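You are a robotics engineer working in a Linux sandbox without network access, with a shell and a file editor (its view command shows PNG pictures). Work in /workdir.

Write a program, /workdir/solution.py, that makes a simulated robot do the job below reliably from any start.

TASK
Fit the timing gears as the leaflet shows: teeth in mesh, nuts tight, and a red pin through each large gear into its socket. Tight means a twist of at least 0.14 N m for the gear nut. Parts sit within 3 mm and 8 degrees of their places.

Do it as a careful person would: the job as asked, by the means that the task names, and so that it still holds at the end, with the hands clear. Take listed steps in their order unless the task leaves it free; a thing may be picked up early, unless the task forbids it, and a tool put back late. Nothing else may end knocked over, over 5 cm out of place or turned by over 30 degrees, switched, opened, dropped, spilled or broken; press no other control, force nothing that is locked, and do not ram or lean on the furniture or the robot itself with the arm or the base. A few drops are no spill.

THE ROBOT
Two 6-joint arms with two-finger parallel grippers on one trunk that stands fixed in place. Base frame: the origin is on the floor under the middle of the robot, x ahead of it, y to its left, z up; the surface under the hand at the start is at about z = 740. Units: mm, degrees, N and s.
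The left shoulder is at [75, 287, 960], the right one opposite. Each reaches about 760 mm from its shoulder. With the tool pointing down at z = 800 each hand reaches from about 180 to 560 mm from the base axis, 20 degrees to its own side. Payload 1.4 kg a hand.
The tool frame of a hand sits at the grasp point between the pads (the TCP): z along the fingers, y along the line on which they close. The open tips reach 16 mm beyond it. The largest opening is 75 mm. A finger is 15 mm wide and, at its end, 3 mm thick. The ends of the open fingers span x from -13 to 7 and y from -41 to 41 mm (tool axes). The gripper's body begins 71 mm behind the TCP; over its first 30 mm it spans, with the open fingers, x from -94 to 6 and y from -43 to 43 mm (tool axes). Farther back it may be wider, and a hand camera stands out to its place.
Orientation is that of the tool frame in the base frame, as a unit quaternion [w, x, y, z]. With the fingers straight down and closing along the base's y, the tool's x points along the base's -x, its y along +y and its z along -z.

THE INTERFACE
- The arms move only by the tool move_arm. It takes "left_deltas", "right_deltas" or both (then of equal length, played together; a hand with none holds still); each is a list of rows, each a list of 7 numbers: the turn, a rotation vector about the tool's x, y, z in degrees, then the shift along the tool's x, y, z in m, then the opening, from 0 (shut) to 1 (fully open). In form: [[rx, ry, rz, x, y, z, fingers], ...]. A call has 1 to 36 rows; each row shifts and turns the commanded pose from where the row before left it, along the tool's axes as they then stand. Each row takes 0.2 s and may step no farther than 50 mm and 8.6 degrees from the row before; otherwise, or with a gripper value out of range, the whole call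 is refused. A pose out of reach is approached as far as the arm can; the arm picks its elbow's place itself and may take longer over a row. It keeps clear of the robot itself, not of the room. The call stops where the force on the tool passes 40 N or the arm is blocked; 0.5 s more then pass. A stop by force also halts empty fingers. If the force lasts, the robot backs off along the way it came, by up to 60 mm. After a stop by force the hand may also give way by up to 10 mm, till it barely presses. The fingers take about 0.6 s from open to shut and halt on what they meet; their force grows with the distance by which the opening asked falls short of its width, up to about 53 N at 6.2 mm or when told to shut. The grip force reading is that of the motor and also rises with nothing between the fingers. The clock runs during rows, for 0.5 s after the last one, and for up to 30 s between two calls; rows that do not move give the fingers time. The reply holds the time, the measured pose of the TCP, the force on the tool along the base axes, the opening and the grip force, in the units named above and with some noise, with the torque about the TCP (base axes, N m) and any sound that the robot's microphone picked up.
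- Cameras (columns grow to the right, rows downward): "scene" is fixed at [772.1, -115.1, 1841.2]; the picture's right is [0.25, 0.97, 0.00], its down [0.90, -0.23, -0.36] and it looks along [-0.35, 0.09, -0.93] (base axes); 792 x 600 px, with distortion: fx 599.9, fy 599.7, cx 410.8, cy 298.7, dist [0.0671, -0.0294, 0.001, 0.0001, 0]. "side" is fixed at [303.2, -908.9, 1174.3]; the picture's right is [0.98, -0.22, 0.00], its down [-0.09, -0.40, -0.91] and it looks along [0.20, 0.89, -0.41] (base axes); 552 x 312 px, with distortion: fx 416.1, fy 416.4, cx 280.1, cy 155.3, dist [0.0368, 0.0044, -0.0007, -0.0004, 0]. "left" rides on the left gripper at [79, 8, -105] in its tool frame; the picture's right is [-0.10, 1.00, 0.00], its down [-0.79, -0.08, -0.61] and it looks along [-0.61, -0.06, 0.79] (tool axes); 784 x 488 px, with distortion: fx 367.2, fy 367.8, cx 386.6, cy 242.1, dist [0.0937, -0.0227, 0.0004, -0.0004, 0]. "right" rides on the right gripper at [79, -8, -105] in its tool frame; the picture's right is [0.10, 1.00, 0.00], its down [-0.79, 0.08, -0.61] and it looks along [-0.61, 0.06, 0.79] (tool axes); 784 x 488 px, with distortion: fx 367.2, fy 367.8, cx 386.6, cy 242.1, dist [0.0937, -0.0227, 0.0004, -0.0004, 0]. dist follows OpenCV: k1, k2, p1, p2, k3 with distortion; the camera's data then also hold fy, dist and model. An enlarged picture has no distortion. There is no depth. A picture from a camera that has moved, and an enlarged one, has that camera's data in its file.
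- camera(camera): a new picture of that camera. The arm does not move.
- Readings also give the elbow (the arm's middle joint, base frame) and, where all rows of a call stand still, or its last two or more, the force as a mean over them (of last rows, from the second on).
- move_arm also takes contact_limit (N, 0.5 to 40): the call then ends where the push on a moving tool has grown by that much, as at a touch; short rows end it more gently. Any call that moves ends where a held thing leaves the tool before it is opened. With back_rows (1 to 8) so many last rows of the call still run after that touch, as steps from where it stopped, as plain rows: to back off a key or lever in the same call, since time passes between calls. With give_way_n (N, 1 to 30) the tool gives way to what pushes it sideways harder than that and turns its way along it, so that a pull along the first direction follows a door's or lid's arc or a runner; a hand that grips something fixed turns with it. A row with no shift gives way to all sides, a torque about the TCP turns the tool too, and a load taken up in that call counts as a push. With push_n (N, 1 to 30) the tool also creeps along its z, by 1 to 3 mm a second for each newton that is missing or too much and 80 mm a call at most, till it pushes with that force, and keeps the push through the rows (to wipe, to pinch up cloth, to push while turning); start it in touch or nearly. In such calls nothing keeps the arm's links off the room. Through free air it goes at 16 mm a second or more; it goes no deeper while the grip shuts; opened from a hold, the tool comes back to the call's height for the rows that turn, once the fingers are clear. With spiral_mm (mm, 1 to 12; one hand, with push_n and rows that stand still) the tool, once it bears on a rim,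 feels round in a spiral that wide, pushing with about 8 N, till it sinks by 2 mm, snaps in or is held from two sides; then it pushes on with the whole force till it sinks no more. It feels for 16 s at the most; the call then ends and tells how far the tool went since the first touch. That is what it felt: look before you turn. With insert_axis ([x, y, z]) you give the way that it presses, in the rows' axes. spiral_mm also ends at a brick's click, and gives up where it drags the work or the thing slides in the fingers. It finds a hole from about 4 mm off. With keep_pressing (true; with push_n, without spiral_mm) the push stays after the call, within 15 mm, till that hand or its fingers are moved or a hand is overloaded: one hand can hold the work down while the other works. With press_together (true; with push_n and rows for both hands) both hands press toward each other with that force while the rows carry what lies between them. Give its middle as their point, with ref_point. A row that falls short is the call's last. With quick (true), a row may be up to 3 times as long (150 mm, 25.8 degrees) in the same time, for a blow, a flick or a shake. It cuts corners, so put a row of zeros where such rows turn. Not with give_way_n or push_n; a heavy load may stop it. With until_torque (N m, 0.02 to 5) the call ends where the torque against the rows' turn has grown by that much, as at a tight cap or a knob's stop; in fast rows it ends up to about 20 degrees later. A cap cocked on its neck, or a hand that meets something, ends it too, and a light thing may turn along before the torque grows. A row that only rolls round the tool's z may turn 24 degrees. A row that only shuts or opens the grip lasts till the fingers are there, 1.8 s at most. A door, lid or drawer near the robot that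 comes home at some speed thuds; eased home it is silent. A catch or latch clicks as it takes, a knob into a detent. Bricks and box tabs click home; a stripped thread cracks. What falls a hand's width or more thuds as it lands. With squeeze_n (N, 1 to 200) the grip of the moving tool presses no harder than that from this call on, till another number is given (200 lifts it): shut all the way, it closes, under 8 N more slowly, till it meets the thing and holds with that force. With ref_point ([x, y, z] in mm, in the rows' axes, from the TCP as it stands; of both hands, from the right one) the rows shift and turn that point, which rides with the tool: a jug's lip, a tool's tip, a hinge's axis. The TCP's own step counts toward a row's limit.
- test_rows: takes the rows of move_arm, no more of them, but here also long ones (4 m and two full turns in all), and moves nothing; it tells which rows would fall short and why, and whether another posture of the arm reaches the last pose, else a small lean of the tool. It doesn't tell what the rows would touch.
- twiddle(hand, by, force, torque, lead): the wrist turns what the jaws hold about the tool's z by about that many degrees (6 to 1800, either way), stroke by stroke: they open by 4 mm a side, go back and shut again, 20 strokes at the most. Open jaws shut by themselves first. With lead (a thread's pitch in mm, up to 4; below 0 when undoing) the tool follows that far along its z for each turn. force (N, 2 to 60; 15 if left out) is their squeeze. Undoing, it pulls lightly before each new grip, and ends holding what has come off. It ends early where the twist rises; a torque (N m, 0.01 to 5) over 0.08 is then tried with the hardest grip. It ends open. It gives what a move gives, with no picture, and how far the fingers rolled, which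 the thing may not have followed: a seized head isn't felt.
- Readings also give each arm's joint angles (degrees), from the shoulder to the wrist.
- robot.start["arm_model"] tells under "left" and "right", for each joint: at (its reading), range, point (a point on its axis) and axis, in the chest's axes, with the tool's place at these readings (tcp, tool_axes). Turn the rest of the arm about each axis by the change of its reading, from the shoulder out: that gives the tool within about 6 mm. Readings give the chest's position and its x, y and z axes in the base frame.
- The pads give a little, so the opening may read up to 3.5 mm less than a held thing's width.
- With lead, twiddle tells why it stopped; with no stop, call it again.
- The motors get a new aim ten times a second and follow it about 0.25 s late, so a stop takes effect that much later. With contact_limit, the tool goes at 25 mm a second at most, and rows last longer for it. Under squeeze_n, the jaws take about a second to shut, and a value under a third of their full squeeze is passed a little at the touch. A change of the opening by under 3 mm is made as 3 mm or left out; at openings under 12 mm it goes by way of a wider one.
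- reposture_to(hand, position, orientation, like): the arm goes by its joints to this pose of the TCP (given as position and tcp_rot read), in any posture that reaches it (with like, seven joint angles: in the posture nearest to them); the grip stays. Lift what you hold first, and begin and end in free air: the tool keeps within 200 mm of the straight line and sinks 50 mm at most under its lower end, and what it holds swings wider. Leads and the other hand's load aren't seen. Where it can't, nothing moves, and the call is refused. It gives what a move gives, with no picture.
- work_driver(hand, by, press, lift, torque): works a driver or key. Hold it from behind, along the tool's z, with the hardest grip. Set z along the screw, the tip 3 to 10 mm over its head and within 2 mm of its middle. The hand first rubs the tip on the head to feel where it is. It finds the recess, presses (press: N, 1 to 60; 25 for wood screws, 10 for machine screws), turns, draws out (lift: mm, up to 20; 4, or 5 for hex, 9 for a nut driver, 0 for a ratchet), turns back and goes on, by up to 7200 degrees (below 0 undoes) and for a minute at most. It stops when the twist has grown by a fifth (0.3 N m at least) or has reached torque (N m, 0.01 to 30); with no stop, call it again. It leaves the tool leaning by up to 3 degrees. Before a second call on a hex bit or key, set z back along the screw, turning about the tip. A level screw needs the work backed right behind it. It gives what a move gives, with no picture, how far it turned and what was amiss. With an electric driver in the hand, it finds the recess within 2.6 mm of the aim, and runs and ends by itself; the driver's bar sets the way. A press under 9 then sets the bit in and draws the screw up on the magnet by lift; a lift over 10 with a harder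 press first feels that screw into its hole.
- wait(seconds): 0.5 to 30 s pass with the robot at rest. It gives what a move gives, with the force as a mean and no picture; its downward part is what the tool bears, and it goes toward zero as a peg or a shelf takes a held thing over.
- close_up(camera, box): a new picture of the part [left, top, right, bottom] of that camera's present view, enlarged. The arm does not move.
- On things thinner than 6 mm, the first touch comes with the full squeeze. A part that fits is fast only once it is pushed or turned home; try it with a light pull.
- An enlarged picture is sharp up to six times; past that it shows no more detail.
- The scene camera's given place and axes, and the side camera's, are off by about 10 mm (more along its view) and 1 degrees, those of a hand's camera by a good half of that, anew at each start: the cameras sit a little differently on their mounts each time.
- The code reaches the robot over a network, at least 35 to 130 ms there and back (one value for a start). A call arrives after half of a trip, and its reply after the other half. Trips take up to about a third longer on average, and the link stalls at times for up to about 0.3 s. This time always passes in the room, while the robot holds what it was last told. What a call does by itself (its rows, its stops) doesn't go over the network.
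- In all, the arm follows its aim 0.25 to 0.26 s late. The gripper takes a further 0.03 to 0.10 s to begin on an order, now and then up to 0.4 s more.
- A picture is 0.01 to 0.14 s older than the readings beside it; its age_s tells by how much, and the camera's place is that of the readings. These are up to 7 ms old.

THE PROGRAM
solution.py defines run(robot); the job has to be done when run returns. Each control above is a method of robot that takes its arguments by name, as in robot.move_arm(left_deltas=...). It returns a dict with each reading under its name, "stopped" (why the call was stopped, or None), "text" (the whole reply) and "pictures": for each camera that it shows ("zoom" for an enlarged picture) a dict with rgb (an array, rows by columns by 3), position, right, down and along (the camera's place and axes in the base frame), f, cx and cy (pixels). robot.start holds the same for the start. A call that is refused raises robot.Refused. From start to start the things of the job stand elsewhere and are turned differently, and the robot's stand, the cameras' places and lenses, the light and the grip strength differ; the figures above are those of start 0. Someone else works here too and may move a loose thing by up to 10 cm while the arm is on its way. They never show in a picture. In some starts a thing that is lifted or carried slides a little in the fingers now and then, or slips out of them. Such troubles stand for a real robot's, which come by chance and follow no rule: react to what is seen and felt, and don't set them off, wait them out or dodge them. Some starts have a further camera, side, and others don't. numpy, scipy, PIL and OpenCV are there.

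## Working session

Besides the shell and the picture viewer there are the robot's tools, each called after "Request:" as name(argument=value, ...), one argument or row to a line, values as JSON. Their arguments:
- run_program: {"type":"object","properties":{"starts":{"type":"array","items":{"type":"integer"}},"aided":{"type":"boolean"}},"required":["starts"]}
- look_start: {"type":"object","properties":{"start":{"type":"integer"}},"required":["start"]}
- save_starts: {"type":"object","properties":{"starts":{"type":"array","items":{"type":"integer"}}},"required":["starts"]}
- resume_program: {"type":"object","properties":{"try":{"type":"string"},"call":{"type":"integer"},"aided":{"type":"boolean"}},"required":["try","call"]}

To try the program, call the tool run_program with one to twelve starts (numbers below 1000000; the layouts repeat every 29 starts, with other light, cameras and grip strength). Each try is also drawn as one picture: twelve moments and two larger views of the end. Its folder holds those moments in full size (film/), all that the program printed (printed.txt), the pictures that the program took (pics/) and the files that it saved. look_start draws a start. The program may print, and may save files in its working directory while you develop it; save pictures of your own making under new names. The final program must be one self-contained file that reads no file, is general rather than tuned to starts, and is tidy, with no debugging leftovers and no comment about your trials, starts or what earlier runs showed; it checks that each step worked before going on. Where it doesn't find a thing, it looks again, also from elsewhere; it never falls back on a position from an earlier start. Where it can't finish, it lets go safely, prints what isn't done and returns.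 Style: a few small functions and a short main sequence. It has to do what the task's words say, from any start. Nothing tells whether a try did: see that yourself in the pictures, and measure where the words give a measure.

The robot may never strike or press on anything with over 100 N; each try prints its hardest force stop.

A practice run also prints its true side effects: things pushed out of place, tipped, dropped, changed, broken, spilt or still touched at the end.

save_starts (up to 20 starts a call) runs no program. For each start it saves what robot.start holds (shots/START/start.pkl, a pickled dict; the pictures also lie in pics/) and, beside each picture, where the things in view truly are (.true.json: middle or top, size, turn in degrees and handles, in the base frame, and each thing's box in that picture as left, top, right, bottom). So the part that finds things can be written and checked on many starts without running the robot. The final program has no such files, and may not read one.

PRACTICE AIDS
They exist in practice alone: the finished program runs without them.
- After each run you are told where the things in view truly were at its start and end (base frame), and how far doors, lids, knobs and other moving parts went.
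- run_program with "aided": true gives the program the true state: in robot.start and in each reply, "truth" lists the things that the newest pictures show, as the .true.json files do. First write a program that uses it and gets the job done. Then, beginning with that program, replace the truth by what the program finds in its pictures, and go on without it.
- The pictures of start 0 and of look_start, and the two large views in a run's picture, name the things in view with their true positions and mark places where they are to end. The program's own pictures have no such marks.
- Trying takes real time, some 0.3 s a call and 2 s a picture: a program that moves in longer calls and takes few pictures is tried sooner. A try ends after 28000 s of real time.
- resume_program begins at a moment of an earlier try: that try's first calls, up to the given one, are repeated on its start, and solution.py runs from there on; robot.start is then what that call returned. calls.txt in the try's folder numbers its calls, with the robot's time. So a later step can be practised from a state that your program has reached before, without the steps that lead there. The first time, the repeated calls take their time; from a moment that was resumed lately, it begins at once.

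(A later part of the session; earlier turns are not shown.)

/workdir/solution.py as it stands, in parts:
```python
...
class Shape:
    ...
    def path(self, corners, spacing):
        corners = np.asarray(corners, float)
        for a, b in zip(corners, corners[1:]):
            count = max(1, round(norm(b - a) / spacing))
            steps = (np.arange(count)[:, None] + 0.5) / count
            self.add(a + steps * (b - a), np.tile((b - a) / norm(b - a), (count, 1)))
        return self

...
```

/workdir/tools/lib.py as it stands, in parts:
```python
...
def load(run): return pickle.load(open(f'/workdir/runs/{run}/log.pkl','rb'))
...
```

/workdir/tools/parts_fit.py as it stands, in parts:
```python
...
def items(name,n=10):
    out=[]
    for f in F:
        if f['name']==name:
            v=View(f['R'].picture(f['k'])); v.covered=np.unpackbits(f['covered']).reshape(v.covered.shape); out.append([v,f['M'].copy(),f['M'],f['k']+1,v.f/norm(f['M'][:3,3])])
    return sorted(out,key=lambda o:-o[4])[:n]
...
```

View /workdir/pics/a.png

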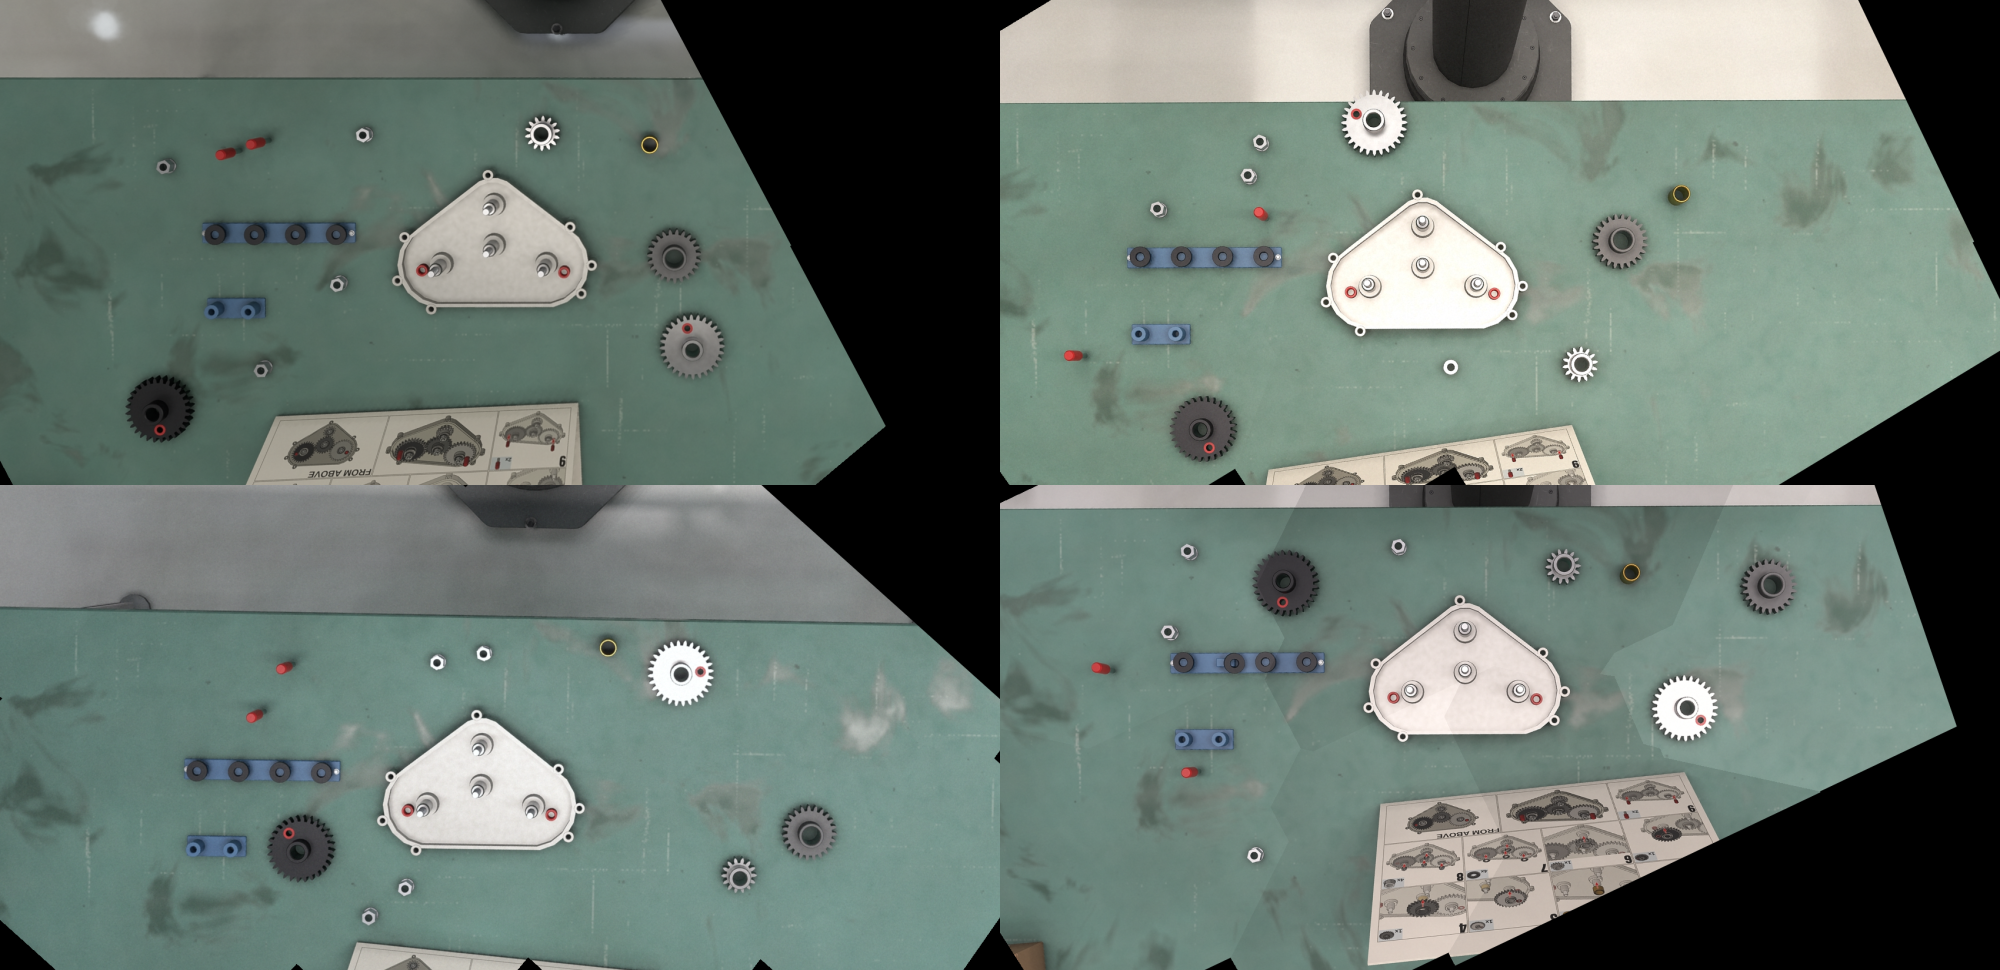

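```bash
cd /workdir && for r in 014 015; do echo "== $r"; awk '/^def run\(robot\)/{p=1} p' runs/${r}_start0/solution.py; cut -c1-230 runs/${r}_start0/printed.txt | tail -22; done; python3 - <<'E'
import sys; sys.path.insert(0,'tools')
import pickle
s,L=pickle.load(open('/workdir/runs/017_start0/log.pkl','rb'))
for l in L:
    if l[0]=='move_arm' and (l[3]['stopped'] or 'push_n' in l[2]): print({k:v for k,v in l[2].items() if 'deltas' not in k}, l[3]['stopped'], '|', l[3]['text'][-420:].replace('\n',' / '))
E
```

```text
== 014
def run(robot):
    robot = Rec(robot)
    try:
        b = setup(robot, '/workdir/runs/012_start0/state_nut.pkl'); L, R = b.arms; p = get(b, 'nut', 1); at = (0, 0); arm = R; kind = p.kind
        W = lambda z, yaw: b.case @ upright([*at, z], yaw) @ inv(arm.H)
        yaw = 100
        say(robot, in_hand(b, arm, kind, None, (3, 3, 3, 1, 1, 1)))
        say(robot, in_hand(b, arm, kind, None, (3, 3, 3, 1, 1, 1)))
        arm.go(W(66, yaw)); see_case(b, arm, kind, at); arm.settle(W(65, yaw), 0.8); see_case(b, arm, kind, at)
        arm.follow(arm.line(arm.tool(), W(59, yaw), 2), free=False); see_case(b, arm, kind, at)
        save(b, 'nut2')
        arm.send(arm.rest(3), push_n=5, spiral_mm=4, insert_axis=[float(v) for v in -arm.order[2, :3]]); print(robot.last['text'])
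        see_case(b, arm, kind, at)
        save(b, 'nut3')
    finally:
        dump(robot)
left_mean force: [0.2, -0.04, -0.04]
left_ft_torque: [0.04, 0.01, 0.0]
left_width: 74.8
left_finger_force: 0.0
left_joint angles: [-69.9, -25.4, 0.0, 99.7, 70.2, 90.4, 0.2]
left_elbow: [28.0, 213.0, 1199.2]
right_position: [474.9, 38.7, 815.0]
right_tcp_rot: [0.16, -0.313, 0.933, 0.081]
right_wrist_force: [0.7, 0.0, -1.0]
right_mean force: [-1.05, -1.13, 4.79]
right_ft_torque: [0.02, 0.0, -0.03]
right_width: 16.0
right_finger_force: 53.0
right_joint angles: [38.3, 58.2, 0.0, 55.7, 45.7, 87.5, 1.6]
right_elbow: [252.1, -149.0, 1099.2]
right joints allow a turn about the tool's z of: [120.0, -120.0]
the right tool went since the first touch: [-1.2, -0.6, -6.5]
chest position: [0.1, 0.1, 960.0]
chest axes: [[1.0, 0.0, 0.0], [0.0, 1.0, 0.0], [0.0, 0.0, 1.0]]
stopped in row 3 (right hand): it sank and bears again, or is held from two sides; the commanded pose is now the measured one
[14 t356] hand 0.94 [-0.04  0.02 -0.03 -0.01 -0.03 -0.  ] case 0.49 innov [-0.06  0.06  0.03] part [ 0.27  0.16 54.82 -0.24  0.32 99.43]
SAVED nut3 310
== 015
def run(robot):
    robot = Rec(robot)
    try:
        b = setup(robot, '/workdir/runs/014_start0/state_nut3.pkl'); L, R = b.arms; p = get(b, 'nut', 1); at = (0, 0); arm = R; kind = p.kind
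        C = apply(b.case, [*at, 0]); z = 55.3; pitch = 24
        def arc(y0, y1, z0, z1):
            n = int(abs(y1 - y0) / 7.5) + 1
            return [arm.readings_for(grasp_pose(kind, C + Z * zz, y, pitch)) for y, zz in zip(np.linspace(y0, y1, n + 1)[1:], np.linspace(z0, z1, n + 1)[1:])]
        y = tool_yaw(arm); hi, lo = y + 60, y - 60
        for k in range(22):
            arm.load = -2
            t = time.time(); done = arm.follow(arc(y, lo, z, z - (y - lo) / 240), free=False, until_torque=0.3); z -= (y - lo) / 240
            say(robot, 'turn', k, done, 'yaw', round(tool_yaw(arm), 1), 'z', round(z, 1), 'tip', apply(inv(b.case) @ arm.tool(), [0, 0, 16]), arm.force, arm.torque, arm.width, robot.last['stopped'], round(time.time() - t, 1))
            arm.load = 0; arm.follow([arm.q], free=False); arm.grip(31); yn = tool_yaw(arm)
            if k % 3 == 0 or not done:
                p.T = upright(C + z * Z, yn + 60); see_case(b, arm, None, at); see_part(b, arm, p, [0.2, 0.2, 2, 0.3, 0.3, 5])
            if not done: break
            arm.follow(arc(yn, hi, z + 1, z + 1)); say(robot, 'back', tool_yaw(arm), apply(inv(b.case) @ arm.tool(), [0, 0, 16]), arm.force); arm.grip(0); y = hi
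        save(b, 'nut4')
    finally:
        dump(robot)
[81 t527] turn 14 True yaw -20.4 z 48.0 tip [-0.47  0.92 55.72] [0.1 1.  1.2] [0.   0.15 0.03] 16.0 None 11.5
[84 t533] back -260.889611097051 [-0.49 -0.16 53.08] [-1.1 -1.  -0.1]
[86 t538] turn 15 True yaw -20.2 z 47.6 tip [ 0.1   0.1  54.29] [-4.4 -2.8  2.2] [ 0.14 -0.24  0.01] 16.0 None 11.1
[89 t541]  case 0.5 innov [-0.47  0.16 -0.41] part [ 1.82  0.23 46.53 -0.26 -0.29 40.11]
[90 t541] part nut 0.8 [-0.03 -0.13 49.11  0.09 -0.17 39.88] was [ 0.    0.   47.55  0.    0.   39.95]
[91 t545] back -260.5656918070568 [ 0.51  0.86 52.99] [-4.7 -2.   0. ]
[93 t551] turn 16 True yaw -20.5 z 47.0 tip [-0.54  0.65 52.31] [-2.6 -1.9  2.4] [-0.01 -0.05  0.04] 16.0 None 11.6
[96 t557] back -260.5324149745392 [ 0.46  1.78 53.  ] [ 3.1  1.7 -1.3]
[98 t563] turn 17 True yaw -20.2 z 46.6 tip [-0.29  1.18 53.77] [2.1 2.  1.3] [0.05 0.17 0.04] 16.0 None 12.2
[101 t570] back -260.7730776975427 [ 1.82  2.5  57.21] [-0.4  0.3  0.4]
[103 t575] turn 18 True yaw -20.3 z 46.0 tip [ 0.28  0.6  55.39] [-2.1 -1.6  4.1] [-0.1   0.03 -0.01] 16.0 None 12.4
[106 t578]  case 0.48 innov [ 0.08 -0.6  -0.32] part [ 2.31 -0.87 45.76 -0.49  0.27 39.72]
[107 t578] part nut 0.75 [-0.05 -0.12 47.56  0.05 -0.14 39.46] was [ 0.    0.   46.05  0.    0.   39.52]
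[108 t582] back -260.34184946551073 [ 0.89  2.4  54.05] [2.8 1.2 0.1]
[110 t588] turn 19 True yaw -20.8 z 45.6 tip [-0.69  0.58 51.16] [-3.1 -2.9  1.8] [ 0.06 -0.14  0.05] 16.0 None 12.5
[113 t594] back -260.73205563130176 [ 1.    1.59 54.82] [-2.7 -1.6 -0.4]
[115 t599] turn 20 True yaw -20.4 z 45.0 tip [-0.12  0.49 52.53] [-3.2 -1.5  3. ] [-0.13  0.11  0.  ] 16.0 None 13.2
[118 t606] back -260.77515809167494 [-1.53 -0.66 50.85] [-3.3 -1.9 -0.3]
[120 t610] turn 21 False yaw 31.5 z 44.6 tip [-0.01  0.25 51.94] [ 0.4 -0.5  0.4] [ 0.1   0.09 -0.18] 16.0 stopped in row 11 (right hand): the torque grew by the amount asked; the commanded pose is now the measured one 8.2
[123 t612]  case 0.5 innov [ 0.28 -0.35 -0.2 ] part [ 3.62  2.77 47.61 -0.69 -0.38 92.44]
[124 t612] part nut 0.78 [ 0.    0.03 46.34 -0.01 -0.06 91.16] was [ 0.    0.   44.55  0.    0.   92.34]
SAVED nut4 434
{'until_torque': 0.3} stopped in row 4 (right hand): the torque grew by the amount asked; the commanded pose is now the measured one | .05] / right_width: 16.0 / right_finger_force: 53.0 / right_joint angles: [38.8, 58.5, 0.0, 56.3, 43.9, 91.2, 10.7] / right_elbow: [250.8, -146.1, 1097.9] / right joints allow a turn about the tool's z of: [110.0, -130.0] / chest position: [0.1, 0.1, 960.0] / chest axes: [[1.0, 0.0, 0.0], [0.0, 1.0, 0.0], [0.0, 0.0, 1.0]] / stopped in row 4 (right hand): the torque grew by the amount asked; the commanded pose is now the measured one
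{'until_torque': 0.45} stopped in row 4 (right hand): the torque grew by the amount asked; the commanded pose is now the measured one | .05] / right_width: 16.0 / right_finger_force: 53.2 / right_joint angles: [39.0, 59.0, 0.0, 56.8, 44.0, 91.9, 12.3] / right_elbow: [251.2, -145.1, 1095.9] / right joints allow a turn about the tool's z of: [100.0, -130.0] / chest position: [0.1, 0.1, 960.0] / chest axes: [[1.0, 0.0, 0.0], [0.0, 1.0, 0.0], [0.0, 0.0, 1.0]] / stopped in row 4 (right hand): the torque grew by the amount asked; the commanded pose is now the measured one
{'until_torque': 0.6} stopped in row 7 (right hand): the torque grew by the amount asked; the commanded pose is now the measured one | .16] / right_width: 16.2 / right_finger_force: 53.4 / right_joint angles: [39.7, 59.5, 0.0, 55.2, 45.0, 95.9, 19.0] / right_elbow: [251.2, -141.9, 1093.9] / right joints allow a turn about the tool's z of: [100.0, -140.0] / chest position: [0.1, 0.1, 960.0] / chest axes: [[1.0, 0.0, 0.0], [0.0, 1.0, 0.0], [0.0, 0.0, 1.0]] / stopped in row 7 (right hand): the torque grew by the amount asked; the commanded pose is now the measured one
{'push_n': 8, 'spiral_mm': 4, 'insert_axis': [0.5195709296384305, 0.02064127109991066, 0.8541779597964566]} None |  -0.21, 0.22] / right_ft_torque: [-0.03, 0.02, 0.0] / right_width: 75.0 / right_finger_force: 0.1 / right_joint angles: [-71.7, -26.3, 0.0, 100.5, 70.9, 89.7, -0.7] / right_elbow: [30.0, -208.1, 1196.9] / left joints allow a turn about the tool's z of: [80.0, -150.0] / the left tool went since the first touch: [0.3, 0.3, -0.5] / chest position: [-0.1, 0.1, 960.0] / chest axes: [[1.0, 0.0, 0.0002], [0.0, 1.0, 0.0], [-0.0002, 0.0, 1.0]]
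```

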